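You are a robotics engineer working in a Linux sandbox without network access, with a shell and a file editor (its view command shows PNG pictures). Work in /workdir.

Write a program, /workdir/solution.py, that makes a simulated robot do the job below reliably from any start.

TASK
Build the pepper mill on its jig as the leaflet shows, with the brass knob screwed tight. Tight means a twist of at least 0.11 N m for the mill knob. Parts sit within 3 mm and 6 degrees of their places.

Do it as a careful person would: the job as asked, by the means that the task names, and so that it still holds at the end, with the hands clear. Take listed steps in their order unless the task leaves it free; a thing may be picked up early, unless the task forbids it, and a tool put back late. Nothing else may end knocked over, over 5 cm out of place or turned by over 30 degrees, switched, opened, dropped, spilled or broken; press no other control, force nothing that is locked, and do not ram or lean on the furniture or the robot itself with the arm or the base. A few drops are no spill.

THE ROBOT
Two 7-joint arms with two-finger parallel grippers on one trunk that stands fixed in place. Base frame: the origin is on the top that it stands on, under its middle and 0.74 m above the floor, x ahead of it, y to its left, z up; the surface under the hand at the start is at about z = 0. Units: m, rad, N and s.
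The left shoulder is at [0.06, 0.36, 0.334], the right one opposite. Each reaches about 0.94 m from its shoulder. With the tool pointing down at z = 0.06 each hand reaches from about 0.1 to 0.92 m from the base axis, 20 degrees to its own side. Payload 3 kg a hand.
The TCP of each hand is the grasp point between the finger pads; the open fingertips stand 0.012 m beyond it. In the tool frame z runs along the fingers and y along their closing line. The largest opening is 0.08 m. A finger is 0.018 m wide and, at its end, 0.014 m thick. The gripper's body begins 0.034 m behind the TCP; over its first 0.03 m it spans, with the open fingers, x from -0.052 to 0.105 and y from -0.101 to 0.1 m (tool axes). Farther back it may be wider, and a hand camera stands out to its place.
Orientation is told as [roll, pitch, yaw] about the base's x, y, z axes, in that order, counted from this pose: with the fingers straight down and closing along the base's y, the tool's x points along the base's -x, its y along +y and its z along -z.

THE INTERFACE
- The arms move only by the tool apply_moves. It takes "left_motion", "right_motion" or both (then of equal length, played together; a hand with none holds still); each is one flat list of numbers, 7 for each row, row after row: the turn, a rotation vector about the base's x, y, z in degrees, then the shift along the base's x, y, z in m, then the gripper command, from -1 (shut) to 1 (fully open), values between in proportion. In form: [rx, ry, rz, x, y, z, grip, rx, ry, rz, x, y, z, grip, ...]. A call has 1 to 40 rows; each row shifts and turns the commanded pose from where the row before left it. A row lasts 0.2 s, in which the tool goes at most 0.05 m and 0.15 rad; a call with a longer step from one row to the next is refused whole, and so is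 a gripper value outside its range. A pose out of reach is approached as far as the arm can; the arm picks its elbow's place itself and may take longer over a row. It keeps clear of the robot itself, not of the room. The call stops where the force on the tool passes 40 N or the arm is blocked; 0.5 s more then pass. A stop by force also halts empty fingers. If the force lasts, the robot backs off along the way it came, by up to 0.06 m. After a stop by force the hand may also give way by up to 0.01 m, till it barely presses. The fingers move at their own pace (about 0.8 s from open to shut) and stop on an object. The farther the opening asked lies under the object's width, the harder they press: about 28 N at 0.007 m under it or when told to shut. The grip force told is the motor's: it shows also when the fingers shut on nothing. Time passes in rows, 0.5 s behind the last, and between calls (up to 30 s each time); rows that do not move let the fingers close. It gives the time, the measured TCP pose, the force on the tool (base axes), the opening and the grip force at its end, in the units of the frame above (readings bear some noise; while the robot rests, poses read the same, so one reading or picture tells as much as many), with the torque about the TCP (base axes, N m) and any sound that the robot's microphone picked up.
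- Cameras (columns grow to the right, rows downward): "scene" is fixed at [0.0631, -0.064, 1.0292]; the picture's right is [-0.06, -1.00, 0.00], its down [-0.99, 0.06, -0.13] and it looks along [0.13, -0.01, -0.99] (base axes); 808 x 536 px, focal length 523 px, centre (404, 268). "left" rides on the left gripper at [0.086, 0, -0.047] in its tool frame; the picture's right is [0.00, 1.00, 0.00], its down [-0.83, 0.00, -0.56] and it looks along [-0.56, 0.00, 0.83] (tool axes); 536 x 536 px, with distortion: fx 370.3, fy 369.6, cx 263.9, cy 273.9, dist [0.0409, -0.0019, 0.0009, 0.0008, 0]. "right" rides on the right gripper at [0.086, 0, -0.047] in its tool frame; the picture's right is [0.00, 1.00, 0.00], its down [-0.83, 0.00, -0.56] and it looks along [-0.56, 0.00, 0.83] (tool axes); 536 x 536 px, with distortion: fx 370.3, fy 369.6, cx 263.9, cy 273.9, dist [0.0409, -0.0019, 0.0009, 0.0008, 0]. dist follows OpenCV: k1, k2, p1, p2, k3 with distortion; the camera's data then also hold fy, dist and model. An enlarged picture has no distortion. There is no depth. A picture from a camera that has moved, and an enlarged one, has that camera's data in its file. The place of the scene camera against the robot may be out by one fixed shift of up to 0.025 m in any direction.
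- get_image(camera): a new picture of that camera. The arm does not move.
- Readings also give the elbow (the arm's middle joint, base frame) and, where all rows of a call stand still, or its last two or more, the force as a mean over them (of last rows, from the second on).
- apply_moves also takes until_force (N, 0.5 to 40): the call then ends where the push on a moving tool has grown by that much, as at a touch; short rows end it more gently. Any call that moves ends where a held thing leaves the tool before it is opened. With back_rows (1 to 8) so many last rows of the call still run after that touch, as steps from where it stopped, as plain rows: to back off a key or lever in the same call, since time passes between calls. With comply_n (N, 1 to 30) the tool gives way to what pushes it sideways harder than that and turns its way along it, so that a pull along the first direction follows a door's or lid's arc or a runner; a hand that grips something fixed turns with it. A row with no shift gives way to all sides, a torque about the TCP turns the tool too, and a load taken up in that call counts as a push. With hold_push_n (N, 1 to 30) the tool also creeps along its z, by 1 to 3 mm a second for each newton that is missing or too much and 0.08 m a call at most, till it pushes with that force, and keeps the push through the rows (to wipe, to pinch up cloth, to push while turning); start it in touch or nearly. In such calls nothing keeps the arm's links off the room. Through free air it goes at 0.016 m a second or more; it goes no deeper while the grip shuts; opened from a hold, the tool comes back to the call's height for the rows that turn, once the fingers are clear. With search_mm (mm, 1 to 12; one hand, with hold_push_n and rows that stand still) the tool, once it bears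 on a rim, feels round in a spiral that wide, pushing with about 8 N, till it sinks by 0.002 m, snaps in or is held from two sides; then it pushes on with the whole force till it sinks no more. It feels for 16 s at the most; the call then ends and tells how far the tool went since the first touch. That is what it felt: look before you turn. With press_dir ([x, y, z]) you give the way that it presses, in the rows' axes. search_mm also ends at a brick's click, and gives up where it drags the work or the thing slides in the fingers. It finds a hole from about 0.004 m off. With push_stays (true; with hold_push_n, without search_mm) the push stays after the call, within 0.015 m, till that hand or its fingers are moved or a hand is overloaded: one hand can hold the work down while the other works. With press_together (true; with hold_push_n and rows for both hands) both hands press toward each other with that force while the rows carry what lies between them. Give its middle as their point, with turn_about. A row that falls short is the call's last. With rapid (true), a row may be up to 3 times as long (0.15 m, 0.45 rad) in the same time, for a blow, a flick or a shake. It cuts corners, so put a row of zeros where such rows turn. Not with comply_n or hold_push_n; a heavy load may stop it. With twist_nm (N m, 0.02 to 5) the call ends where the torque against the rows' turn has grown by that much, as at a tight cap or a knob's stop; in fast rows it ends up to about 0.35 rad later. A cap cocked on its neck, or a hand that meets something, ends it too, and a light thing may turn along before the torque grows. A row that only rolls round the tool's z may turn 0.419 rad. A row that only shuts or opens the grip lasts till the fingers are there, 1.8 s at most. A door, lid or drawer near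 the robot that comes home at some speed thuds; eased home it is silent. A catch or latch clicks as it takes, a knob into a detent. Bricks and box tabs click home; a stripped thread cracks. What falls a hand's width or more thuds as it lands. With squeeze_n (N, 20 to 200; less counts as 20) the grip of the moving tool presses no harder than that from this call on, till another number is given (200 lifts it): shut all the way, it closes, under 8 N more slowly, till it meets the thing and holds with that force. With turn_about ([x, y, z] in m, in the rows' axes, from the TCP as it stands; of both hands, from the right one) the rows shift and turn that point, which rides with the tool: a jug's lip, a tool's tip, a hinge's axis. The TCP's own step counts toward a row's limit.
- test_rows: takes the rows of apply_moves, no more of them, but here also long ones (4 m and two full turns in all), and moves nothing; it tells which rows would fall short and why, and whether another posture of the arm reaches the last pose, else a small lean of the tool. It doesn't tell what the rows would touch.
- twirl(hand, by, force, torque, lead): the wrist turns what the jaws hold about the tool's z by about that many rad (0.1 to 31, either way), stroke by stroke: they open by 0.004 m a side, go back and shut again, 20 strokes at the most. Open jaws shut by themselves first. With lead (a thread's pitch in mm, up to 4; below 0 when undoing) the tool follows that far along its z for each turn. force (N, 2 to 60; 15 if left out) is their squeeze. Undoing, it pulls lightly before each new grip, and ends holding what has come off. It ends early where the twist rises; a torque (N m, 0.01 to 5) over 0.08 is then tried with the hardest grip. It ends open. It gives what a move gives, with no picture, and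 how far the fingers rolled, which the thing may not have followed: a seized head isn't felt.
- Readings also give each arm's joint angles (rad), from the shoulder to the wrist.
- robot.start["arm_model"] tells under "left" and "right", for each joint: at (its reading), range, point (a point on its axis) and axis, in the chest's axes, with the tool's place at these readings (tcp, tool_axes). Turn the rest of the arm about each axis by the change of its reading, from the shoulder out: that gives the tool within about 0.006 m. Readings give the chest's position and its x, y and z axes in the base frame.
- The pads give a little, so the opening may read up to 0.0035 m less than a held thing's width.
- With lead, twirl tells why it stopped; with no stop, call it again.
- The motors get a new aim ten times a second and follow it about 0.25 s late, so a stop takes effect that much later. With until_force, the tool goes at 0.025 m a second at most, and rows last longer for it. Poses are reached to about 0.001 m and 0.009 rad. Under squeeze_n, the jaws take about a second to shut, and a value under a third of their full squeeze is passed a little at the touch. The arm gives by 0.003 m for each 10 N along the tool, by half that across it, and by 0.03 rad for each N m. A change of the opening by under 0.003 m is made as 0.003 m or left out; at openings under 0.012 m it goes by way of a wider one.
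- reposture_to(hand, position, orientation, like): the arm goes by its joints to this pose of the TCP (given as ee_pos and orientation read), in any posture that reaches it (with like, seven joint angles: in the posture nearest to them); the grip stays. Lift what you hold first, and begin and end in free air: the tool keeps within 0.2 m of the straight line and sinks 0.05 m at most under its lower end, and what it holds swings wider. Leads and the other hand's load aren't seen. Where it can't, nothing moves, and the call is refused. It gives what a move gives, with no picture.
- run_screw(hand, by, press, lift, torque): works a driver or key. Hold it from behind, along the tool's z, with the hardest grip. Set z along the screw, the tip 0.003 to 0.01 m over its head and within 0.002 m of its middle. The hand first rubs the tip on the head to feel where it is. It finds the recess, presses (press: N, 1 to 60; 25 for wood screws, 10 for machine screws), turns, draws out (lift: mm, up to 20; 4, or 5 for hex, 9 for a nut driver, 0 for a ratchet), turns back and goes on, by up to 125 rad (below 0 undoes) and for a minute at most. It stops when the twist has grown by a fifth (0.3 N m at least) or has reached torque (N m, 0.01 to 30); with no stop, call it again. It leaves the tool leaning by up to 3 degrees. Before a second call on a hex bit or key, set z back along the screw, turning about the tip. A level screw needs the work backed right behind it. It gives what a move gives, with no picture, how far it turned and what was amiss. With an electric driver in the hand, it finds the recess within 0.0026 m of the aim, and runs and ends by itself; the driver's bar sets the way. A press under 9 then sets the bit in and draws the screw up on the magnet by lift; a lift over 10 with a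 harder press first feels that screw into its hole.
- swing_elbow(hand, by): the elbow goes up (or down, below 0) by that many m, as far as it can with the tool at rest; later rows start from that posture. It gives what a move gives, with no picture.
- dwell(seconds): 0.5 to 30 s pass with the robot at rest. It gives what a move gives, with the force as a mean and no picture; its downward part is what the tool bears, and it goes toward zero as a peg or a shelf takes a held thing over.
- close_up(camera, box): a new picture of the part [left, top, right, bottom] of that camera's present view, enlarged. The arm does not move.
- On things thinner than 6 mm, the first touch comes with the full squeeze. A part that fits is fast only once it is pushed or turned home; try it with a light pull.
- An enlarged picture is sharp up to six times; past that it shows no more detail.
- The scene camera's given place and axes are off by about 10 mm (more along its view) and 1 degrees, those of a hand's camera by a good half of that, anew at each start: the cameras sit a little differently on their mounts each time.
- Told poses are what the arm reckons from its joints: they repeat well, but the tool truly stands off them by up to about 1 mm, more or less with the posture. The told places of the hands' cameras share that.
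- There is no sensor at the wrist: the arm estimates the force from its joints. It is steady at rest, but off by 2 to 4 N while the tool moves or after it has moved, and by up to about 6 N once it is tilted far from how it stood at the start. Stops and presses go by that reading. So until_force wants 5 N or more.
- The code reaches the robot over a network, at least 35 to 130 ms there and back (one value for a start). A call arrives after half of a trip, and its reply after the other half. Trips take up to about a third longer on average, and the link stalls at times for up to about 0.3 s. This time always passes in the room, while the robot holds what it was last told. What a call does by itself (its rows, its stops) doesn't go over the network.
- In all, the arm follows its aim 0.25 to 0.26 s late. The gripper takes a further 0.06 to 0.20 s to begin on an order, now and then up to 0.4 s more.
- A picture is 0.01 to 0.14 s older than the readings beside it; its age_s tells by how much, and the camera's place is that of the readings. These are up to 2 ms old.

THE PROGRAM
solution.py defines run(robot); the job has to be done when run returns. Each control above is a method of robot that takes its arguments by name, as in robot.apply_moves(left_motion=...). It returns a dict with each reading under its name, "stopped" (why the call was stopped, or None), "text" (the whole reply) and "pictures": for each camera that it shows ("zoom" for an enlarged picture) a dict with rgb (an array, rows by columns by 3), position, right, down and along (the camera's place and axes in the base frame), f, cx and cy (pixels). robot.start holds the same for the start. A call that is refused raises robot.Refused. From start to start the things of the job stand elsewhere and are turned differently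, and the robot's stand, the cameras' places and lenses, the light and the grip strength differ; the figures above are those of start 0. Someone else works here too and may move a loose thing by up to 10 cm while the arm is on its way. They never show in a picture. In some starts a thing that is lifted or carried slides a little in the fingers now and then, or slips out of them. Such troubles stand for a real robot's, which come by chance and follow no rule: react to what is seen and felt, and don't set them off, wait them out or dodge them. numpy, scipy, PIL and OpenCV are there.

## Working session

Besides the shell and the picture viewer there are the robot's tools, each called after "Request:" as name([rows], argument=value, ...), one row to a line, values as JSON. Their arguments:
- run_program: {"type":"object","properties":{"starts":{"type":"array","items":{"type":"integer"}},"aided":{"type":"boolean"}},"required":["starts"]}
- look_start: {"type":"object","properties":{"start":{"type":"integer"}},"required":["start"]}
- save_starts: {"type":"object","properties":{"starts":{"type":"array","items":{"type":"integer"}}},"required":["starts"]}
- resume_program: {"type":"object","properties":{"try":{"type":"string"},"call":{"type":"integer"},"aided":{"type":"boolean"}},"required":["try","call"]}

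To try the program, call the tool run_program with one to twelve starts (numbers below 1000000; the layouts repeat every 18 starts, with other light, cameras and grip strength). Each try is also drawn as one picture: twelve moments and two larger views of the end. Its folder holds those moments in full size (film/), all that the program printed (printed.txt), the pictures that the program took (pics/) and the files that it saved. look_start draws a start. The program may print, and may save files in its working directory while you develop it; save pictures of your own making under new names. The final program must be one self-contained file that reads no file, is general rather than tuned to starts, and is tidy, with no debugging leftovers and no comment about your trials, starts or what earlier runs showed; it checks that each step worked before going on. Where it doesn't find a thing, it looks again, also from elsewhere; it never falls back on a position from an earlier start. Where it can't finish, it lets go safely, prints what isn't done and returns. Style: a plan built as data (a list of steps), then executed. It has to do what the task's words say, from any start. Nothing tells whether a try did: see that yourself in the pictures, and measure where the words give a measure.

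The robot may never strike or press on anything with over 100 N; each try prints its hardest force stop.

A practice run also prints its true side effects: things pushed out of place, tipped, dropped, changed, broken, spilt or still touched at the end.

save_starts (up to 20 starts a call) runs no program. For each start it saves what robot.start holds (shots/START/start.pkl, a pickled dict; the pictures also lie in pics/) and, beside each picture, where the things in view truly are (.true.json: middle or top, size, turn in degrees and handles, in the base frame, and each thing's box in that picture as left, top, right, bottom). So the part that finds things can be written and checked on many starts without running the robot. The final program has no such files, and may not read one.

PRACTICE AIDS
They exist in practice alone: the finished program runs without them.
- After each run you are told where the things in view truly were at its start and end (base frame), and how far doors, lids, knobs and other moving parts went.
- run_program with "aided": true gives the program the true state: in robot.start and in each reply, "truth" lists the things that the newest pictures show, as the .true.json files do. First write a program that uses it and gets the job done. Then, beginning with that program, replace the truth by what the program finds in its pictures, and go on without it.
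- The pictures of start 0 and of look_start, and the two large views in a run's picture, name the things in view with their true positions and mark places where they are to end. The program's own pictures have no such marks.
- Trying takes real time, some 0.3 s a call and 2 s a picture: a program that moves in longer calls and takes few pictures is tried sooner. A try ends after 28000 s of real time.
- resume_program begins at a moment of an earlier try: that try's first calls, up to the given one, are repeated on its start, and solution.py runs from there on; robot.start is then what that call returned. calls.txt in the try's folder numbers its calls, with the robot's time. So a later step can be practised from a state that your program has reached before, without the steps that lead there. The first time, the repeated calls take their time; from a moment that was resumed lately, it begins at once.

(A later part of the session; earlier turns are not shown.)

View /tmp/m.png

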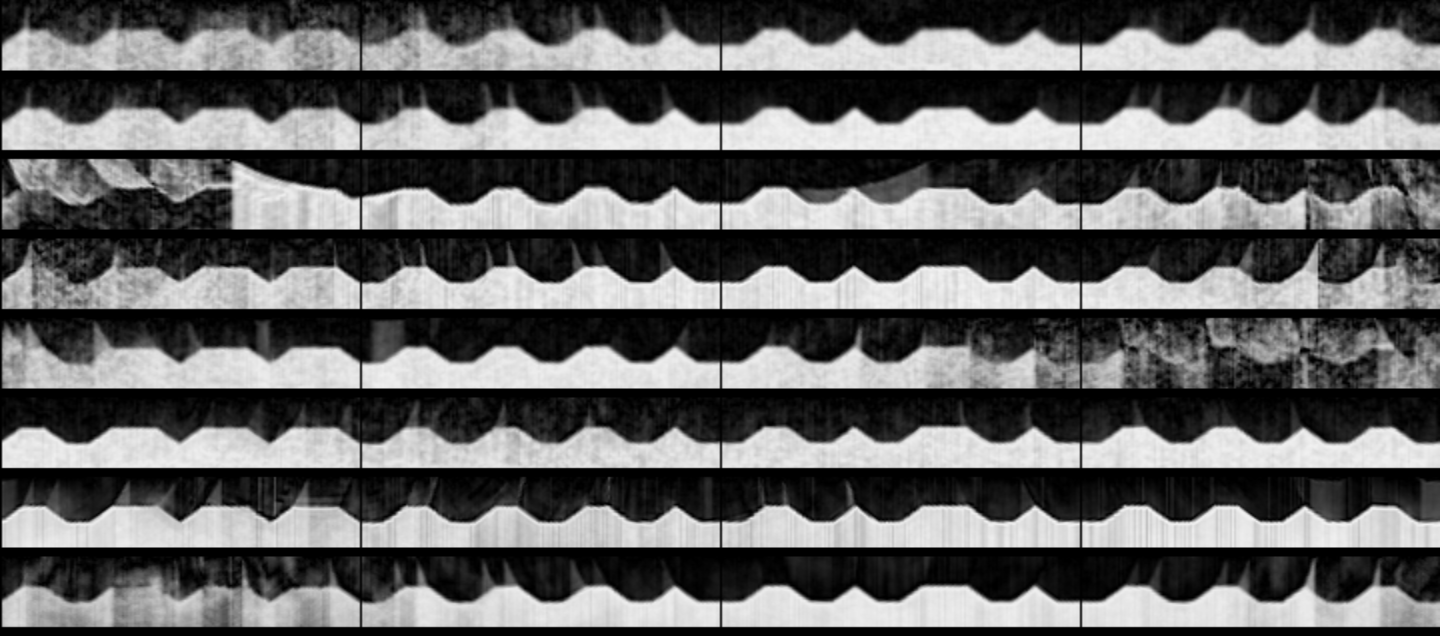

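```bash
cd /workdir; wc -l src/*.py; cat src/10_head.py src/20_parts.py src/30_view.py
```

```text
  129 src/10_head.py
  123 src/20_parts.py
  204 src/30_view.py
  191 src/40_kin.py
  131 src/42_find.py
  155 src/45_route.py
  161 src/50_arm.py
  103 src/55_bench.py
  359 src/60_job.py
   43 src/70_plan.py
 1599 total
"""Builds the pepper mill on its jig, in the order of the leaflet.

The hand cameras are calibrated on the jig and find the parts by fitting their
shapes to the pictures. Every path is simulated against a model of the table
before it is driven. PLAN, at the end of the file, lists the steps.
Lengths are in m, angles in rad, forces in N.
"""
import itertools
from contextlib import suppress
from dataclasses import dataclass, field
from functools import cached_property

import cv2
import numpy as np
from scipy.optimize import least_squares
from scipy.spatial.transform import Rotation

UP = np.array([0.0, 0.0, 1.0])
FINGERS_DOWN = np.diag([-1.0, 1.0, -1.0])
QUARTER = np.pi / 2


class Trouble(Exception):
    """A step has gone wrong in a way that another attempt may mend."""


# ---------------------------------------------------------------- geometry

def norm(v):
    return np.linalg.norm(v, axis=-1)


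def unit(v):
    return v / np.maximum(norm(v), 1e-12)[..., None]


def turn(rotvec):
    """The matrix of a rotation vector, or the matrices of several."""
    return Rotation.from_rotvec(rotvec).as_matrix()


def turn_between(start, end):
    """The rotation vector that takes one set of axes to another."""
    return Rotation.from_matrix(end @ np.swapaxes(start, -1, -2)).as_rotvec()


def about_z(angle):
    return turn(np.multiply.outer(angle, UP))


def tool_axes(yaw, lean=0.0):
    """Axes of a hand that points down; a positive lean raises its camera."""
    return about_z(yaw) @ turn(np.multiply.outer(lean, [0.0, 1.0, 0.0])) @ FINGERS_DOWN


def heading(v):
    return np.arctan2(v[..., 1], v[..., 0])


def wrap(angle, period=2 * np.pi):
    return (angle + period / 2) % period - period / 2


def at_height(points, height):
    points = np.array(points, float)
    points[..., 2] = height
    return points


def lattice(steps):
    """The points of a grid from -1 to 1, with so many steps to either side along each axis."""
    return np.stack(np.meshgrid(*(np.arange(-n, n + 1) / n for n in steps)), -1).reshape(-1, len(steps))


def nearest_rotation(matrix):
    u, _, vt = np.linalg.svd(matrix)
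    return u @ vt


def righting(axis):
    """The shortest rotation that brings an axis to point up."""
    side = np.cross(axis, UP)
    if norm(side) < 1e-9:
        return np.eye(3) if axis[2] > 0 else turn([np.pi, 0.0, 0.0])
    return turn(unit(side) * np.arctan2(norm(side), axis[2]))


@dataclass
class Pose:
    """An origin and three axes, which are the columns of R."""
    p: np.ndarray
    R: np.ndarray = field(default_factory=lambda: np.eye(3))

    def __matmul__(self, other):
        return Pose(self.p + self.R @ other.p, self.R @ other.R)

    def inverse(self):
        return Pose(-self.R.T @ self.p, self.R.T)

    def out(self, points):
        return points @ self.R.T + self.p

    def into(self, points):
        return (points - self.p) @ self.R

    def shifted(self, by):
        return Pose(self.p + by, self.R)

    def changed(self, by, pivot):
        """Shifted by by[:3] and turned by by[3:] about a point."""
        rotation = turn(by[3:])
        return Pose(pivot + by[:3] + rotation @ (self.p - pivot), rotation @ self.R)

    def raised(self, by):
        return self.shifted(by * UP)

    @property
    def axis(self):
        return self.R[:, 2]

    @property
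    def tilt(self):
        return np.arccos(np.clip(self.R[2, 2], -1, 1))

    @property
    def yaw(self):
        return heading((righting(self.axis) @ self.R)[:, 0])


# -------------------------------------------------------------- the things

LEAN = np.radians(42)
BOSS_HEIGHT, SHOULDER_HEIGHT, TIP_HEIGHT = 0.03, 0.1615, 0.1765


class Shape:
    """A solid made by sweeping a profile round the z axis, in a circle or a square.

    The outside and the bore are lists of (height, radius) in mm from the bottom
    up. The outside is square up to a height, and may be longer along y there.
    Where it is round, its radius is scaled by the factors of a pattern of ridges.
    """
    SIDES = 48

    def __init__(self, outside, bore=(), square_to=-1.0, square_bore=False, stretch=1.0, ridges=(1.0,)):
        self.outside = np.array(outside, float) / 1000
        self.bore = np.array(bore or [(outside[0][0], 0.01), (outside[-1][0], 0.01)], float) / 1000
        self.square_to, self.square_bore, self.stretch = square_to / 1000, square_bore, stretch
        self.height = self.outside[-1, 0]
        angles = np.arange(self.SIDES) * 2 * np.pi / self.SIDES
        circle = np.c_[np.cos(angles), np.sin(angles)]
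        square = circle / np.abs(circle).max(1, keepdims=True)
        ridged, self.core = circle * np.resize(ridges, self.SIDES)[:, None], min(ridges)
        rings = [(z, r * (square * [1, stretch] if z <= self.square_to else ridged)) for z, r in self.outside]
        rings += [(z, r * (square if square_bore else circle)) for z, r in self.bore[::-1]]
        self.corners = grid = np.array([np.c_[xy, np.full(self.SIDES, z)] for z, xy in rings])
        self.radius = norm(grid[..., :2]).max()
        onward, around = np.roll(grid, -1, 0), np.roll(grid, -1, 1)
        faces = unit(np.cross(around - onward, np.roll(around, -1, 0) - grid))
        self.edges = np.stack([np.vstack([grid, grid]), np.vstack([around, onward])], 2).reshape(-1, 2, 3)
        beside = np.vstack([np.roll(faces, 1, 0), np.roll(faces, 1, 1)])
        self.faces = np.stack([np.vstack([faces, faces]), beside], 2).reshape(-1, 2, 3)
        self.sharp = (self.faces[:, 0] * self.faces[:, 1]).sum(1) < np.cos(np.radians(40))

    def radius_at(self, height):
        return np.interp(height, *self.outside.T)

    def contains(self, points, skin=0.0002):
        x, y, z = np.abs(points[..., 0]), np.abs(points[..., 1]), points[..., 2]
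        out = np.where(z <= self.square_to, np.maximum(x, y / self.stretch), np.hypot(x, y) / self.core)
        inner = np.maximum(x, y) if self.square_bore else np.hypot(x, y)
        solid = (z > self.outside[0, 0] + skin) & (z < self.height - skin)
        for level in (z - skin, z + skin):
            solid &= out < self.radius_at(level) - skin
            solid &= inner > np.interp(level, *self.bore.T, left=-1, right=-1) + skin
        return solid


@dataclass(frozen=True, eq=False)
class Thing:
    name: str
    shape: Shape
    colour: tuple       # ranges of its log(red / blue) and its log brightness, less those of the table
    seat: float = 0.0   # how high its bottom is in the finished mill
    grips: tuple = ()   # (lean, height of the TCP over its bottom), the best first
    hold: float = 0.0   # how far from its bottom it is taken to be stood up after a fall
    rests: tuple = ()   # the tilts, in degrees, at which it can lie on the table
    keyed: bool = False

    @property
    def height(self):
        return self.shape.height

    @property
    def radius(self):
        return self.shape.radius

    @property
    def size(self):
        return np.hypot(self.height, 2 * self.radius)

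    def middle(self, pose):
        return pose.out(self.height / 2 * UP)

    def hull(self, pose):
        return pose.out(self.shape.corners[:len(self.shape.outside), ::3].reshape(-1, 3))

    def resting(self, tilt, yaw):
        """Its pose on the table at a tilt toward a heading, with its middle over the origin."""
        pose = Pose(np.zeros(3), about_z(yaw) @ turn([0.0, tilt, 0.0]))
        return pose.shifted(-at_height(self.middle(pose), self.hull(pose)[:, 2].min() if tilt else 0))


STEEL, DARK_STEEL, BRASS = ((0, 0.45), (-0.5, 1.5)), ((0, 0.35), (-1.2, -0.2)), ((0.9, 3), (-1, 1))
BEECH, WALNUT = ((0.5, 1.2), (-0.25, 0.6)), ((0.25, 0.8), (-1.2, -0.3))
THREADED_END = [(145.51, 2.68), (158, 2.68), (159.3, 2.3), (160.3, 1.35), (160.7, 0.02)]

JIG = Thing("jig", Shape([(0, 59.8), (11.5, 59.8), (12, 18.8), (30, 18.8)],
                         [(16.4, 0.01), (16.4, 7.4), (30, 7.5)], square_to=11.5, square_bore=True), BEECH, keyed=True)
HOLDER = Thing("shaft's holder", Shape([(0, 20), (20, 20)], [(6, 0.01), (6, 7.5), (20, 7.5)],
                                       square_to=20, square_bore=True, stretch=1.875), BEECH, keyed=True)
SHAFT = Thing("mill shaft", Shape([(0.15, 6.9), (13.7, 6.9), (14, 6.6), (14, 2.95), (145.5, 2.95), *THREADED_END],
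                                  square_to=145.5),
              STEEL, seat=0.016, grips=((0, 0.136),), hold=0.12, rests=(91.7,), keyed=True)
CONE = Thing("grinding cone", Shape([(0, 11.6), (9, 11.6), (18, 7.2)], [(0, 3.35), (18, 3.35)], square_bore=True),
             STEEL, seat=0.03, grips=((LEAN, 0.015),), hold=0.013, rests=(90, 116, 180), keyed=True)
RING = Thing("grinding ring", Shape([(0, 19), (16.8, 19), (18, 17.8)], [(0, 12.9), (9, 12.9), (18, 8.75)]),
             DARK_STEEL, seat=0.03, grips=((LEAN, 0.015),), hold=0.014, rests=(90, 180))
SPRING = Thing("spring", Shape([(2, 6.2), (13, 6.2)], [(2, 5.3), (13, 5.3)]),
               DARK_STEEL, seat=0.048, grips=((LEAN, 0.015),), hold=0.014, rests=(90,))
BUSH = Thing("guide bush", Shape([(0, 13), (8.5, 13), (9.5, 12)], [(0, 4.75), (9.5, 4.75)]),
             BRASS, seat=0.062, grips=((LEAN, 0.015),), hold=0.013, rests=(90,))
FOOT = Thing("mill foot",
             Shape([(0, 27.7), (1.3, 28.8), (12, 28.8), (26, 26.6), (30, 27.1), (39, 25.5), (52, 25.3),
                    (52, 18.8), (59, 18.8), (60, 17.8)], [(0, 20.7), (1.3, 19.5), (36.5, 19.5), (36.5, 13.9), (60, 13.9)]),
             WALNUT, seat=0.012, grips=((LEAN, 0.051),), hold=0.042, rests=(95, 180))
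BODY = Thing("mill body",
             Shape([(0, 25.5), (8.7, 25.5), (19.8, 22), (29.5, 20.5), (37.8, 20.9), (48.3, 22.3), (57, 24.9), (60, 25.4)],
                   [(0, 19.5), (8.7, 19.5), (8.7, 13.9), (60, 13.9)]),
             BEECH, seat=0.064, grips=((LEAN, 0.04),), hold=0.036, rests=(90, 180))
HEAD = Thing("mill head",
             Shape([(0, 12.5), (1, 13.4), (7, 13.4), (7, 23.9), (13.5, 27.4), (26.5, 27.4), (35.4, 22.3), (38.5, 15.8)],
                   [(0, 6.1), (1.8, 4.75), (38.5, 4.75)]),
             WALNUT, seat=0.117, grips=((LEAN, 0.021), (0, 0.028)), hold=0.026, rests=(30, 90, 180))
PLATE = Thing("drive plate", Shape([(0, 15), (7.7, 15), (8.5, 14.2)], [(0, 3.35), (8.5, 3.35)], square_bore=True),
              STEEL, seat=0.1555, grips=((0, 0.011), (LEAN, 0.015)), hold=0.013, rests=(90,), keyed=True)
KNOB = Thing("mill knob", Shape([(0, 8.1), (3, 8.1), (5, 10.9), (15.5, 10.9), (16.5, 10.4), (19.8, 7), (20.5, 5)]),
             BRASS, seat=0.164, grips=((0, 0.0135),), hold=0.014, rests=(90, 180))
PARTS = (SHAFT, CONE, RING, SPRING, BUSH, FOOT, BODY, HEAD, PLATE, KNOB)

SHAFT_END = Thing("shaft's tip", Shape([(130, 3), (145.5, 3), *THREADED_END], square_to=145.5), STEEL)
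FINGER = Thing("finger", Shape([(0, 7), (60, 7)], square_to=60, stretch=1.3), DARK_STEEL)
# ---------------------------------------------------------------- pictures

def camera_pose(picture):
    axes = np.array([picture["right"], picture["down"], picture["along"]]).T
    return Pose(np.array(picture["position"]), nearest_rotation(axes))


def sample(image, pixels):
    pixels = np.ascontiguousarray(pixels, np.float32)
    return cv2.remap(image, pixels, None, cv2.INTER_LINEAR, borderMode=cv2.BORDER_CONSTANT)


class View:
    """A picture without distortion from a camera that rides on a tool."""
    DIRECTIONS = 12

    def __init__(self, picture, tool, mount):
        self.rgb, self.tool, self.camera = picture["rgb"], tool, tool @ mount
        self.f, self.centre = picture["f"], np.array([picture["cx"], picture["cy"]])
        self.size = np.array(self.rgb.shape[1::-1])

    def project(self, points, camera=None):
        local = (camera or self.camera).into(points)
        return self.centre + self.f * local[..., :2] / np.maximum(local[..., 2:], 0.005)

    def on_level(self, pixels, height):
        rays = np.concatenate([(pixels - self.centre) / self.f, np.ones_like(pixels[..., :1])], -1)
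        rays = rays @ self.camera.R.T
        return self.camera.p + rays * (height - self.camera.p[2]) / np.minimum(rays[..., 2:], -0.05)

    def shows(self, pixels):
        return ((pixels > 2) & (pixels < self.size - 3)).all(-1)

    def scale(self, point):
        """Pixels to the metre at a point."""
        return self.f / max(self.camera.into(point)[2], 0.005)

    def cover(self, points):
        """The mask of the hull of some points."""
        mask = np.zeros(self.rgb.shape[:2], np.uint8)
        pixels = np.clip(self.project(points.reshape(-1, 3)), -9999, 9999)
        return cv2.fillConvexPoly(mask, cv2.convexHull(pixels.round().astype(np.int32)), 1) > 0

    @cached_property
    def slopes(self):
        """The gradients of the three colours along x and y, in units of the grain."""
        smooth = cv2.GaussianBlur(np.sqrt(self.rgb.astype(np.float32) + 4), (0, 0), 1.3)
        along = [cv2.Sobel(smooth, cv2.CV_32F, dx, 1 - dx) for dx in (1, 0)]
        grain = max(np.median(np.hypot(norm(along[0]), norm(along[1]))), 0.1)
        return [slope / grain for slope in along]

    @staticmethod
    def edginess(slope_x, slope_y, normal):
        """How steep a picture is along a normal, and how clear an edge that is, from 0 to 1."""
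        square = ((slope_x * normal[..., :1] + slope_y * normal[..., 1:]) ** 2).sum(-1)
        whole = (slope_x ** 2 + slope_y ** 2).sum(-1) + 1e-6
        return np.sqrt(square), square / (square + 12) * (square / whole) ** 3

    @cached_property
    def edge_maps(self):
        angles = np.arange(self.DIRECTIONS) * np.pi / self.DIRECTIONS
        normals = np.c_[np.cos(angles), np.sin(angles)].astype(np.float32)
        return np.dstack([self.edginess(*self.slopes, normal)[1] for normal in normals])

    def outline(self, shape, pose, hiders=(), count=320):
        """Points of a shape that should lie on edges of the picture, and the edges' normals."""
        eye = pose.into(self.camera.p)
        facing = np.einsum("nfa,na->nf", shape.faces, eye - shape.edges.mean(1)) > 0
        edges = shape.edges[(facing[:, 0] != facing[:, 1]) | (shape.sharp & facing.any(1))]
        ends = self.project(pose.out(edges))
        run = ends[:, 1] - ends[:, 0]
        length = np.cumsum(norm(run) * self.shows(ends).any(1) + 1e-9)
        along = (np.arange(count) + 0.5) / count * length[-1]
        index = np.searchsorted(length, along)
        left = (length[index] - along) / (norm(run[index]) + 1e-9)
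        points = edges[index, 1] + left[:, None] * (edges[index, 0] - edges[index, 1])
        placed = pose.out(points)
        steps = np.r_[0.0006, 0.0012, np.arange(0.002, 0.07, 0.0015), np.arange(0.07, 0.17, 0.004)]
        rays = placed[:, None] + unit(self.camera.p - placed)[:, None] * steps[:, None]
        seen = self.shows(self.project(placed)) & (placed[:, 2] > -0.002)
        seen &= ~shape.contains(pose.into(rays)).any(1)
        for hider, place in hiders:
            seen &= ~hider.shape.contains(place.into(rays)).any(1)
        return points[seen], unit(run[index][seen] @ [[0, -1], [1, 0]])

    def edges_near(self, pixels, normals, reach):
        """The clearest edge near each pixel along its normal, and how clear it is."""
        offsets = np.arange(-reach - 1, reach + 1.01, 0.5)
        line = pixels[:, None] + offsets[:, None] * normals[:, None]
        steep, clear = self.edginess(*(sample(s, line) for s in self.slopes), normals[:, None])
        before, here, after = steep[:, :-2], steep[:, 1:-1], steep[:, 2:]
        merit = ((here >= before) & (here > after)) * clear[:, 1:-1]
        best = (merit * here ** 0.25 * np.exp(-0.5 * (offsets[1:-1] / reach) ** 2)).argmax(1)
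        at = np.arange(len(pixels)), best
        bend = np.minimum(before[at] - 2 * here[at] + after[at], -1e-6)
        offset = offsets[1:-1][best] + 0.25 * np.clip((before[at] - after[at]) / bend, -2, 2)
        return pixels + offset[:, None] * normals, merit[at]


# ------------------------------------------------------- fitting the shapes

def freedom(shift=(0, 0, 0), rotation=(0, 0, 0), axes=np.eye(3)):
    """The ways in which a pose may be off, one in each row, at their full length."""
    rows = np.diag(np.r_[shift, rotation]) @ np.kron(np.eye(2), axes.T)
    return rows[norm(rows) > 0]


@dataclass
class Match:
    """Points of a shape, and the edges in a view that belong to them."""
    view: View
    points: np.ndarray
    normals: np.ndarray
    pixels: np.ndarray
    weights: np.ndarray

    @classmethod
    def of(cls, view, shape, pose, hiders, reach):
        points, normals = view.outline(shape, pose, hiders)
        if len(points) < 12:
            return cls(view, points, normals, np.zeros_like(normals), np.zeros(len(points)))
        return cls(view, points, normals, *view.edges_near(view.project(pose.out(points)), normals, reach))

    def misses(self, pose, camera=None):
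        return ((self.view.project(pose.out(self.points), camera) - self.pixels) * self.normals).sum(1)


@dataclass
class Fit:
    """The poses of a shape around a guess, each given by its shares of the freedom."""
    view: View
    shape: Shape
    guess: Pose
    free: np.ndarray
    hiders: list
    pivot: np.ndarray

    def pose(self, shares):
        return self.guess.changed(shares @ self.free, self.pivot)

    def pixels(self, points, shares):
        changes = shares @ self.free
        turned = (self.guess.out(points) - self.pivot) @ np.swapaxes(turn(changes[:, 3:]), 1, 2)
        return self.view.project(turned + (self.pivot + changes[:, :3])[:, None])

    def search(self, middle, span, keep):
        """The shares whose outlines lie best on edges, from ever finer grids."""
        view = self.view
        points, normals = view.outline(self.shape, self.pose(middle), self.hiders, count=200)
        if len(points) < 12:
            return []
        nudged = self.pixels(points, middle + 0.01 * np.diag(span)) - self.pixels(points, middle[None])
        travel, spacing = 100 * np.percentile(norm(nudged), 80, axis=1), 2.5
        while np.prod(2 * np.ceil(travel / spacing) + 1) > 7000:
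            spacing *= 1.1
        steps = np.ceil(travel / spacing)
        shares = np.clip(middle + span * lattice(steps), -1, 1)
        moved = self.pixels(points, shares)
        direction = np.round(heading(normals) / np.pi * view.DIRECTIONS).astype(int) % view.DIRECTIONS
        maps = cv2.dilate(view.edge_maps, np.ones((2 * int(spacing / 2) + 1,) * 2, np.uint8))
        x, y = np.moveaxis(np.clip(moved.round().astype(int), 0, view.size - 1), -1, 0)
        shown = view.shows(moved)
        merit = (maps[y, x, direction] * shown).sum(1) / np.maximum(shown.sum(1), 0.7 * len(points))
        merit -= 0.02 * norm(shares)
        found, finer = [], spacing > 4 and steps.max() > 2
        for _ in range(keep):
            best = merit.argmax()
            found += self.search(shares[best], span * np.minimum(1.3 / steps, 1), 1) if finer else [shares[best]]
            merit[norm(moved - moved[best]).mean(1) < 1.5 * spacing] = -1
        return found

    def refine(self, shares):
        """Draws a pose onto the edges; gives it and the share of its outline that edges bear out."""
        snug = max(1.5, 0.0003 * self.view.scale(self.pivot))
        for reach in (snug + 2.5, snug, snug):
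            match = Match.of(self.view, self.shape, self.pose(shares), self.hiders, reach)

            def misses(trial):
                return np.r_[match.misses(self.pose(trial)) * match.weights * 3 / reach, trial]

            shares = least_squares(misses, 0.999 * shares, bounds=(-1, 1), loss="cauchy", max_nfev=10).x
        borne = match.weights * np.exp(-(match.misses(self.pose(shares)) / snug) ** 2)
        return self.pose(shares), borne.sum() / max(len(borne), 60)


def locate(view, thing, guess, free, hiders=(), keep=3, pivot=None):
    """The best fit of a thing within the freedom around a guess, and its support."""
    fit = Fit(view, thing.shape, guess, free, hiders, thing.middle(guess) if pivot is None else pivot)
    starts = fit.search(np.zeros(len(free)), np.ones(len(free)), keep)
    return max(map(fit.refine, starts), key=lambda found: found[1], default=(guess, 0.0))


def adjust_mount(matches, jig, told):
    """The camera's pose on its tool and the jig's pose that agree best with views of the jig."""
    def poses(x):
        return told @ Pose(x[:3], turn(x[3:6])), Pose(at_height(jig.p, 0) + x[6:9], about_z(x[9]) @ jig.R)

    def misses(x):
        mount, place = poses(x)
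        seen = [match.misses(place, match.view.tool @ mount) * match.weights
                / (0.00015 * match.view.scale(place.p) * np.sqrt(len(match.weights))) for match in matches]
        return np.concatenate(seen + [x / ([0.01] * 3 + [0.015] * 3 + [0.1, 0.1, 0.001, 1])])

    return poses(least_squares(misses, np.zeros(10), loss="soft_l1", x_scale="jac").x)
```

```bash
cd /workdir; cat src/40_kin.py src/42_find.py
```

```text
# ------------------------------------------------- the robot and its room

# Balls that cover the right arm: link, place from the shoulder with all joints
# at zero, radius. The left arm is its mirror image.
ARM_BALLS = np.array([
    (0, 0.0, 0.0, -0.27, 0.08), (0, -0.07, 0.0, -0.27, 0.09), (0, 0.0, 0.0, -0.17, 0.065),
    (1, 0.0, 0.0, -0.08, 0.075), (1, 0.0, 0.06, 0.0, 0.07), (1, 0.0, -0.06, 0.0, 0.07),
    (2, 0.0, 0.0, 0.1, 0.07), (3, 0.0, 0.0, 0.19, 0.062), (3, 0.02, 0.0, 0.26, 0.065),
    (3, 0.0825, 0.05, 0.316, 0.06), (3, 0.0825, -0.05, 0.316, 0.06),
    (4, 0.03, 0.0, 0.38, 0.068), (5, 0.0, 0.0, 0.45, 0.06), (5, 0.0, 0.025, 0.52, 0.058),
    (5, 0.0, 0.075, 0.575, 0.045), (5, 0.0, 0.088, 0.635, 0.048), (5, 0.0, 0.08, 0.7, 0.062),
    (6, 0.0, 0.0, 0.7, 0.064), (6, -0.045, 0.0, 0.7, 0.056), (6, -0.088, 0.0, 0.652, 0.052),
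    (6, -0.088, 0.0, 0.725, 0.05)])
TRUNK_BALLS, FOREARM_FROM = slice(0, 7), 14

# Balls that cover the wrist, the camera and the gripper's body, in tool axes.
WRIST_BALLS = [(0.0, 0.0, -0.14, 0.052)] + [(0.0, side * y, z, r) for side in (-1, 1) for y, z, r in
                                            ((0.06, -0.145, 0.03), (0.085, -0.105, 0.02))]
CAMERA_BALLS = [(0.093, 0.0, -0.068, 0.025), (0.065, 0.0, -0.086, 0.008), (0.045, 0.0, -0.094, 0.008)]
PALM_BALLS = ([(0.0, y, -0.08, 0.026) for y in np.linspace(-0.08, 0.08, 7)]
              + [(x, y, -0.047, 0.011) for x in (-0.01, 0.01) for y in np.linspace(-0.093, 0.093, 13)]
              + [(-0.044, y, z, 0.009) for y in (-0.011, 0.011) for z in (-0.056, -0.079)])
HAND_BALLS = np.array(WRIST_BALLS + CAMERA_BALLS + PALM_BALLS)

POLE = [(-0.01, 0.0, 0.035, 1.1), (0.0, 0.0, 0.06, 0.115), (0.04, 0.0, 0.045, 0.115)]
LEAFLET_HALF_WIDTH, LEAFLET_HEIGHT, LEAFLET_RUN, LEAFLET_DEPTH = 0.21, 0.265, 0.135, 0.2


def finger_balls(gap):
    """Balls that cover the fingers at an opening, in tool axes."""
    return np.array([(x, side * (gap / 2 + y), z, r) for side in (-1, 1) for x, y, z, r in
                     ((-0.004, 0.007, 0.005, 0.0095), (0.004, 0.007, 0.005, 0.0095),
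                      (0.0, 0.012, -0.012, 0.011), (0.0, 0.02, -0.028, 0.012))])


@dataclass
class Room:
    """What a moving arm has to keep clear of."""
    posts: list            # x, y, radius and top of upright cylinders
    blocks: list           # pose, half lengths and top of boxes on the table
    leaflet: Pose          # the middle of its front edge, with x to its back
    other_arm: np.ndarray  # balls

    def distance(self, points):
        posts = np.array(self.posts)
        across = norm(points[..., None, :2] - posts[:, :2]) - posts[:, 2]
        nearest = self.outside(across, points[..., 2:] - posts[:, 3]).min(-1)
        for pose, half, top in self.blocks:
            beside = np.abs(pose.into(points)[..., :2]) - half
            across = self.outside(beside[..., 0], beside[..., 1])
            nearest = np.minimum(nearest, self.outside(across, points[..., 2] - top))
        x, y, z = np.moveaxis(self.leaflet.into(points), -1, 0)
        front = (z * LEAFLET_RUN - x * LEAFLET_HEIGHT) / np.hypot(LEAFLET_RUN, LEAFLET_HEIGHT)
        section = np.maximum(np.maximum(front, x - LEAFLET_DEPTH), z - LEAFLET_HEIGHT)
        return np.minimum(nearest, self.outside(section, np.abs(y) - LEAFLET_HALF_WIDTH) - 0.006)

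    @staticmethod
    def outside(a, b):
        return np.hypot(np.maximum(a, 0), np.maximum(b, 0)) + np.minimum(np.maximum(a, b), 0)


class Chain:
    """Kinematics of one arm; q holds one posture in each row."""

    def __init__(self, model, chest):
        self.low, self.high = np.array(model["range"]).T + [[0.01], [-0.01]]
        self.points = chest.out(np.array(model["point"]))
        self.axes = unit(np.array(model["axis"]) @ chest.R.T)
        self.tool = chest @ Pose(np.array(model["tcp"]), np.array(model["tool_axes"]).T)
        links = self.links(-np.array([model["at"]]))
        p, R = self.tcp(links)
        self.points, self.axes = (v[0] for v in self.joints(links))
        self.tool = Pose(p[0], nearest_rotation(R[0]))
        self.shoulder = self.points[0]
        self.handedness = np.sign(self.axes[0, 2])

    def links(self, q):
        """How each link is turned and shifted from where it is at zero."""
        R, p = np.tile(np.eye(3), (len(q), 8, 1, 1)), np.zeros((len(q), 8, 3))
        for j, (point, axis) in enumerate(zip(self.points, self.axes)):
            k = np.cross(np.eye(3), axis)
            angle = q[:, j, None, None]
            R[:, j + 1] = R[:, j] @ (np.eye(3) + np.sin(angle) * k + (1 - np.cos(angle)) * (k @ k))
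            p[:, j + 1] = p[:, j] + (R[:, j] - R[:, j + 1]) @ point
        return R, p

    def joints(self, links):
        R, p = links[0][:, :7], links[1][:, :7]
        return np.einsum("njab,jb->nja", R, self.points) + p, np.einsum("njab,jb->nja", R, self.axes)

    def tcp(self, links):
        return links[0][:, 7] @ self.tool.p + links[1][:, 7], links[0][:, 7] @ self.tool.R

    def pose(self, q):
        p, R = self.tcp(self.links(q[None]))
        return Pose(p[0], R[0])

    def balls(self, q, carried):
        """Centres and radii of the arm's balls, then of those in tool axes."""
        links = self.links(q)
        link = ARM_BALLS[:, 0].astype(int)
        at_zero = ARM_BALLS[:, 1:4] * [1, self.handedness, 1] + self.shoulder
        arm = np.einsum("nsab,sb->nsa", links[0][:, link], at_zero)
        p, R = self.tcp(links)
        hand = carried[:, :3] @ np.swapaxes(R, 1, 2) + p[:, None]
        return np.hstack([arm + links[1][:, link], hand]), np.r_[ARM_BALLS[:, 4], carried[:, 3]]

    def step(self, q, p, R, centring=0.0):
        """The smallest change of the joints toward a pose, and what was missing before it."""
        links = self.links(q)
        at, axes_now = self.tcp(links)
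        points, axes = self.joints(links)
        error = np.hstack([p - at, turn_between(axes_now, R)])
        jacobian = np.swapaxes(np.dstack([np.cross(axes, at[:, None] - points), axes]), 1, 2)
        place = (2 * q - self.low - self.high) / (self.high - self.low)
        drift = -centring * place ** 5
        free = np.ones_like(q)
        for _ in range(2):
            j = jacobian * free[:, None]
            rest = error[..., None] - j @ drift[..., None]
            solved = np.linalg.solve(j @ np.swapaxes(j, 1, 2) + 1e-4 * np.eye(6), rest)
            change = (np.swapaxes(j, 1, 2) @ solved)[..., 0] + drift * free
            free = free * ~((np.abs(place) > 0.999) & (change * place > 0))
        change *= np.minimum(1, 0.35 / np.maximum(np.abs(change).max(1, keepdims=True), 1e-9))
        return np.clip(q + change, self.low, self.high), norm(error[:, :3]) + 0.1 * norm(error[:, 3:])

    def postures(self, p, R):
        """Postures that reach the poses, and for each the index of its pose."""
        sign = self.handedness
        seeds = np.array([(sign * swing, bend, -sign * 1.15 * swing, 2.3, sign * wrist, 1.0, 0.0)
                          for swing, bend, wrist in ((0, 0.2, 0), (1, 0.7, 0.8), (-1, 0.7, -0.8),
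                                                     (1.3, -0.9, -1.5), (-1.3, -0.9, 1.5))])
        index = np.repeat(np.arange(len(p)), 2 * len(seeds))
        q = np.tile(np.repeat(seeds, 2, axis=0), (len(p), 1))
        p, R = p[index], R[index]
        q[:, 0] += sign * heading(p - self.shoulder)
        roll = turn_between(self.tcp(self.links(q))[1], R)
        q[:, 6] = np.einsum("na,na->n", roll, self.joints(self.links(q))[1][:, 6])
        q[1::2, 6] -= np.sign(q[1::2, 6]) * 2 * np.pi
        usable = (q[:, 6] > self.low[6] - 1) & (q[:, 6] < self.high[6] + 1)
        q, p, R, index = np.clip(q, self.low, self.high)[usable], p[usable], R[usable], index[usable]
        for centring in [0.15] * 24 + [0.0] * 5:
            q, missing = self.step(q, p, R, centring)
        return q[missing < 5e-4], index[missing < 5e-4]

    def strain(self, q):
        """Grows as a posture nears the joints' ends, stretches out or drops its elbow."""
        room = np.minimum(q - self.low, self.high - q)
        elbow = self.joints(self.links(q))[0][:, 3]
        return ((np.maximum(1 - room / [0.4, 0.4, 0.4, 0.2, 0.4, 0.3, 0.4], 0) ** 2).sum(1)
                + 2 * np.maximum(1.1 - q[:, 3], 0) + 4 * np.maximum(0.56 - elbow[:, 2], 0))

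    def clearance(self, q, room, carried):
        """The least room around the arm and what it carries, less a margin for the arm."""
        centres, radii = self.balls(q, np.vstack([HAND_BALLS, carried]))
        arm, fixed = len(ARM_BALLS), len(ARM_BALLS) + len(HAND_BALLS)
        gaps = room.distance(centres) - radii
        gaps[:, :fixed] = np.minimum(gaps[:, :fixed], centres[:, :fixed, 2] - radii[:fixed])
        gaps[:, :arm + len(WRIST_BALLS)] -= 0.008
        least = gaps[:, TRUNK_BALLS.stop:].min(1)
        for balls, reach, first, margin in (
                (centres[:, TRUNK_BALLS], radii[TRUNK_BALLS], FOREARM_FROM, 0.005),
                (room.other_arm[None, :, :3], room.other_arm[:, 3], TRUNK_BALLS.stop, 0.025)):
            near = centres[:, first:]
            squares = ((near ** 2).sum(2)[..., None] + (balls ** 2).sum(2)[:, None]
                       - 2 * near @ np.swapaxes(balls, 1, 2))
            apart = np.sqrt(np.maximum(squares, 0)) - reach - radii[first:, None]
            least = np.minimum(least, apart.min((1, 2)) - margin)
        return least

    def follow(self, q, legs, room, carried):
        """Simulates straight legs (p, R) from each posture.

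        Gives the last postures, the least clearance (negative where a leg is
        out of reach) and the greatest strain on the way.
        """
        least, strain = np.full(len(q), np.inf), self.strain(q)
        for p, R in legs:
            p0, R0 = self.tcp(self.links(q))
            shift, rotvec = p - p0, turn_between(R0, R)
            count = int(max(norm(shift).max() / 0.025, norm(rotvec).max() / 0.15)) + 1
            for share in np.arange(1, count + 1) / count:
                before = q
                for _ in range(3):
                    q, missing = self.step(q, p0 + share * shift, turn(share * rotvec) @ R0)
                lost = (missing > 0.001) | (np.abs(q - before).max(1) > 0.45)
                least = np.minimum(least, np.where(lost, -1.0, self.clearance(q, room, carried)))
                strain = np.maximum(strain, self.strain(q))
        return q, least, strain




# ---------------------------------------------------------- finding things

TABLE = np.array([[-0.06, -0.6], [0.71, 0.6]])
BALL = 1.15 * unit(np.array([v for v in itertools.product((-1, 0, 1), repeat=3) if any(v)], float))


def leaflet_corners(pose, margin=0.0):
    section = [(-margin, 0), (LEAFLET_DEPTH + margin, 0), (LEAFLET_RUN - margin, LEAFLET_HEIGHT + margin)]
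    return pose.out(np.array([(x, side * (LEAFLET_HALF_WIDTH + margin), z)
                              for x, z in section for side in (-1, 1)]))


def leaflet_contrast(views, places):
    """For places (x, y, yaw): how much brighter than its surroundings the sheet's rim would be."""
    across = np.linspace(-0.95, 0.95, 20) * LEAFLET_HALF_WIDTH
    slope = unit(np.array([LEAFLET_RUN, 0, LEAFLET_HEIGHT]))
    rim = [((0, y, 0), slope) for y in across]
    rim += [(s * slope + (0, side * LEAFLET_HALF_WIDTH, 0), (0, -side, 0))
            for side in (-1, 1) for s in np.linspace(0.01, 0.12, 7)]
    points, inward = np.swapaxes(np.array(rim), 0, 1)
    axes, origins = np.swapaxes(about_z(places[:, 2]), 1, 2), at_height(places, 0)[:, None]
    total, count = 0, 0
    for view in views:
        red = cv2.GaussianBlur(np.log(view.rgb[..., 0].astype(np.float32) + 10), (0, 0), 1.5)
        inner, outer = (view.project((points + step * inward) @ axes + origins) for step in (0.014, -0.014))
        shown = view.shows(inner) & view.shows(outer)
        total += (np.clip((sample(red, inner) - sample(red, outer)) / 0.5, -1, 1) * shown).sum(1)
        count += shown.sum(1)
    return total / np.maximum(count, 20)


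def find_leaflet(views):
    best, span = np.array([0.5, 0.0, 0.0]), np.array([0.18, 0.36, 0.45])
    for steps in ((12, 20, 7), (5, 5, 5)):
        places = best + span * lattice(steps)
        contrast = leaflet_contrast(views, places)
        best, span = places[contrast > contrast.max() - 0.02].mean(0), 1.5 * span / steps
    return Pose(at_height(best, 0), about_z(best[2])), contrast.max()


class Sight:
    """A view of the table: where the top is not hidden by known solids, and where it looks odd."""

    def __init__(self, view, solids, smoothing=16):
        self.view = view
        grid = np.dstack(np.meshgrid(*(np.arange(n, dtype=float) for n in view.size)))
        spots = view.on_level(grid, 0.0)[..., :2]
        self.open = ((spots > TABLE[0]) & (spots < TABLE[1])).all(-1)
        for points in solids:
            if view.camera.into(points)[..., 2].max() > 0.01:
                self.open &= ~view.cover(points)
        logs = np.log(cv2.GaussianBlur(view.rgb.astype(np.float32), (0, 0), 0.9) + 10)
        tint = logs - logs.mean(2, keepdims=True)
        usual = np.median(tint[self.open], axis=0) if self.open.any() else 0
        bare = self.open & (norm(tint - usual) < 0.08)
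        for _ in range(2):
            sums = np.dstack([logs, np.ones(bare.shape)]).astype(np.float32) * bare[..., None]
            sums = cv2.GaussianBlur(sums, (0, 0), smoothing) + 0.003 * sums.mean((0, 1)) + 1e-9
            self.colour = logs - sums[..., :3] / sums[..., 3:]
            light = self.colour.mean(2)
            odd = np.hypot(norm(self.colour - light[..., None]) / 0.07, light / 0.3) > 1
            bare = self.open & (cv2.dilate(odd.astype(np.uint8), np.ones((7, 7))) == 0)
        odd = cv2.morphologyEx((odd & self.open).astype(np.uint8), cv2.MORPH_CLOSE, np.ones((3, 3)))
        self.contours = cv2.findContours(odd, cv2.RETR_EXTERNAL, cv2.CHAIN_APPROX_NONE)[0]
        self.odd = cv2.drawContours(odd, self.contours, -1, 1, cv2.FILLED) > 0

    def blobs(self):
        """The odd patches that are larger than crumbs: large ones first, those that are cut off last."""
        inner = cv2.erode(np.pad(self.open[1:-1, 1:-1], 1).astype(np.uint8), np.ones((3, 3)))
        blobs = []
        for contour in self.contours:
            middle, sides, _ = cv2.minAreaRect(contour)
            scale = self.view.scale(self.view.on_level(np.array(middle), 0.015))
            length, area = (max(sides) + 1) / scale, cv2.contourArea(contour) / scale ** 2
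            if 0.009 < length < 0.23 and area > 0.005 ** 2:
                cut = inner[contour[:, 0, 1], contour[:, 0, 0]].mean() < 0.7
                blobs.append(Blob(self.view, np.array(middle), length, area, cut))
        return sorted(blobs, key=lambda blob: (blob.cut, -blob.area))

    def has_stray(self, point, reach):
        """Whether anything thicker than a finger stands near a point."""
        width = int(0.014 * self.view.scale(point)) + 1
        rows, columns = np.nonzero(cv2.erode(self.odd.astype(np.uint8), np.ones((width, width))))
        return (norm(self.view.on_level(np.c_[columns, rows].astype(float), 0.0) - point) < reach).any()

    def likeness(self, thing, pose):
        """How well a thing at a pose would account for an odd patch, by its outline and colour."""
        cover = self.view.cover(thing.hull(pose))
        rim = 2 * int(0.004 * self.view.scale(pose.p)) + 1
        near = cv2.dilate(cover.astype(np.uint8), np.ones((rim, rim))) > 0
        inside = cover & self.odd
        if not inside.any():
            return 0.0
        overlap = inside.sum() / max((cover & self.open | near & self.odd).sum(), 0.6 * cover.sum())
        colour = np.median(self.colour[inside] @ np.array([[1, 0, -1], [1 / 3] * 3]).T, axis=0)
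        return overlap - np.abs(colour - np.clip(colour, *np.transpose(thing.colour))) @ [1.5, 0.7]


@dataclass
class Blob:
    view: View
    pixel: np.ndarray
    length: float
    area: float
    cut: bool

    def point(self, height):
        return self.view.on_level(self.pixel, height)


def identify(sight, blob, things, fallen, depth=0.0):
    """The thing that accounts best for a blob: its score from 0 to 2, the thing and its pose."""
    best = 0.0, None, None
    for thing in things:
        if blob.length < (1.0 if blob.cut else 1.4) * thing.radius:
            continue
        for tilt in np.radians((0, *thing.rests) if thing in fallen else (0,)):
            lying = abs(np.sin(tilt)) > 0.1
            yaws = np.arange(12) * np.pi / 6 if lying else (0, QUARTER) if thing is HOLDER else (0,)
            for yaw in yaws:
                guess = thing.resting(tilt, yaw)
                guess = guess.shifted(at_height(blob.point(thing.middle(guess)[2]), 0))
                span = norm(np.ptp(blob.view.project(thing.hull(guess)), axis=0)) / blob.view.scale(guess.p)
                slack = 0.004 + abs(blob.length - span / 1.3) / 2
                free = freedom((slack, slack, depth), (0, 0, 0.3 if lying else 0.8 * thing.keyed))
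                pose, support = locate(sight.view, thing, guess, free, keep=1 if lying else 3)
                if support > max(best[0] - 1, 0.2):
                    best = max(best, (support + sight.likeness(thing, pose), thing, pose), key=lambda b: b[0])
    return best
```

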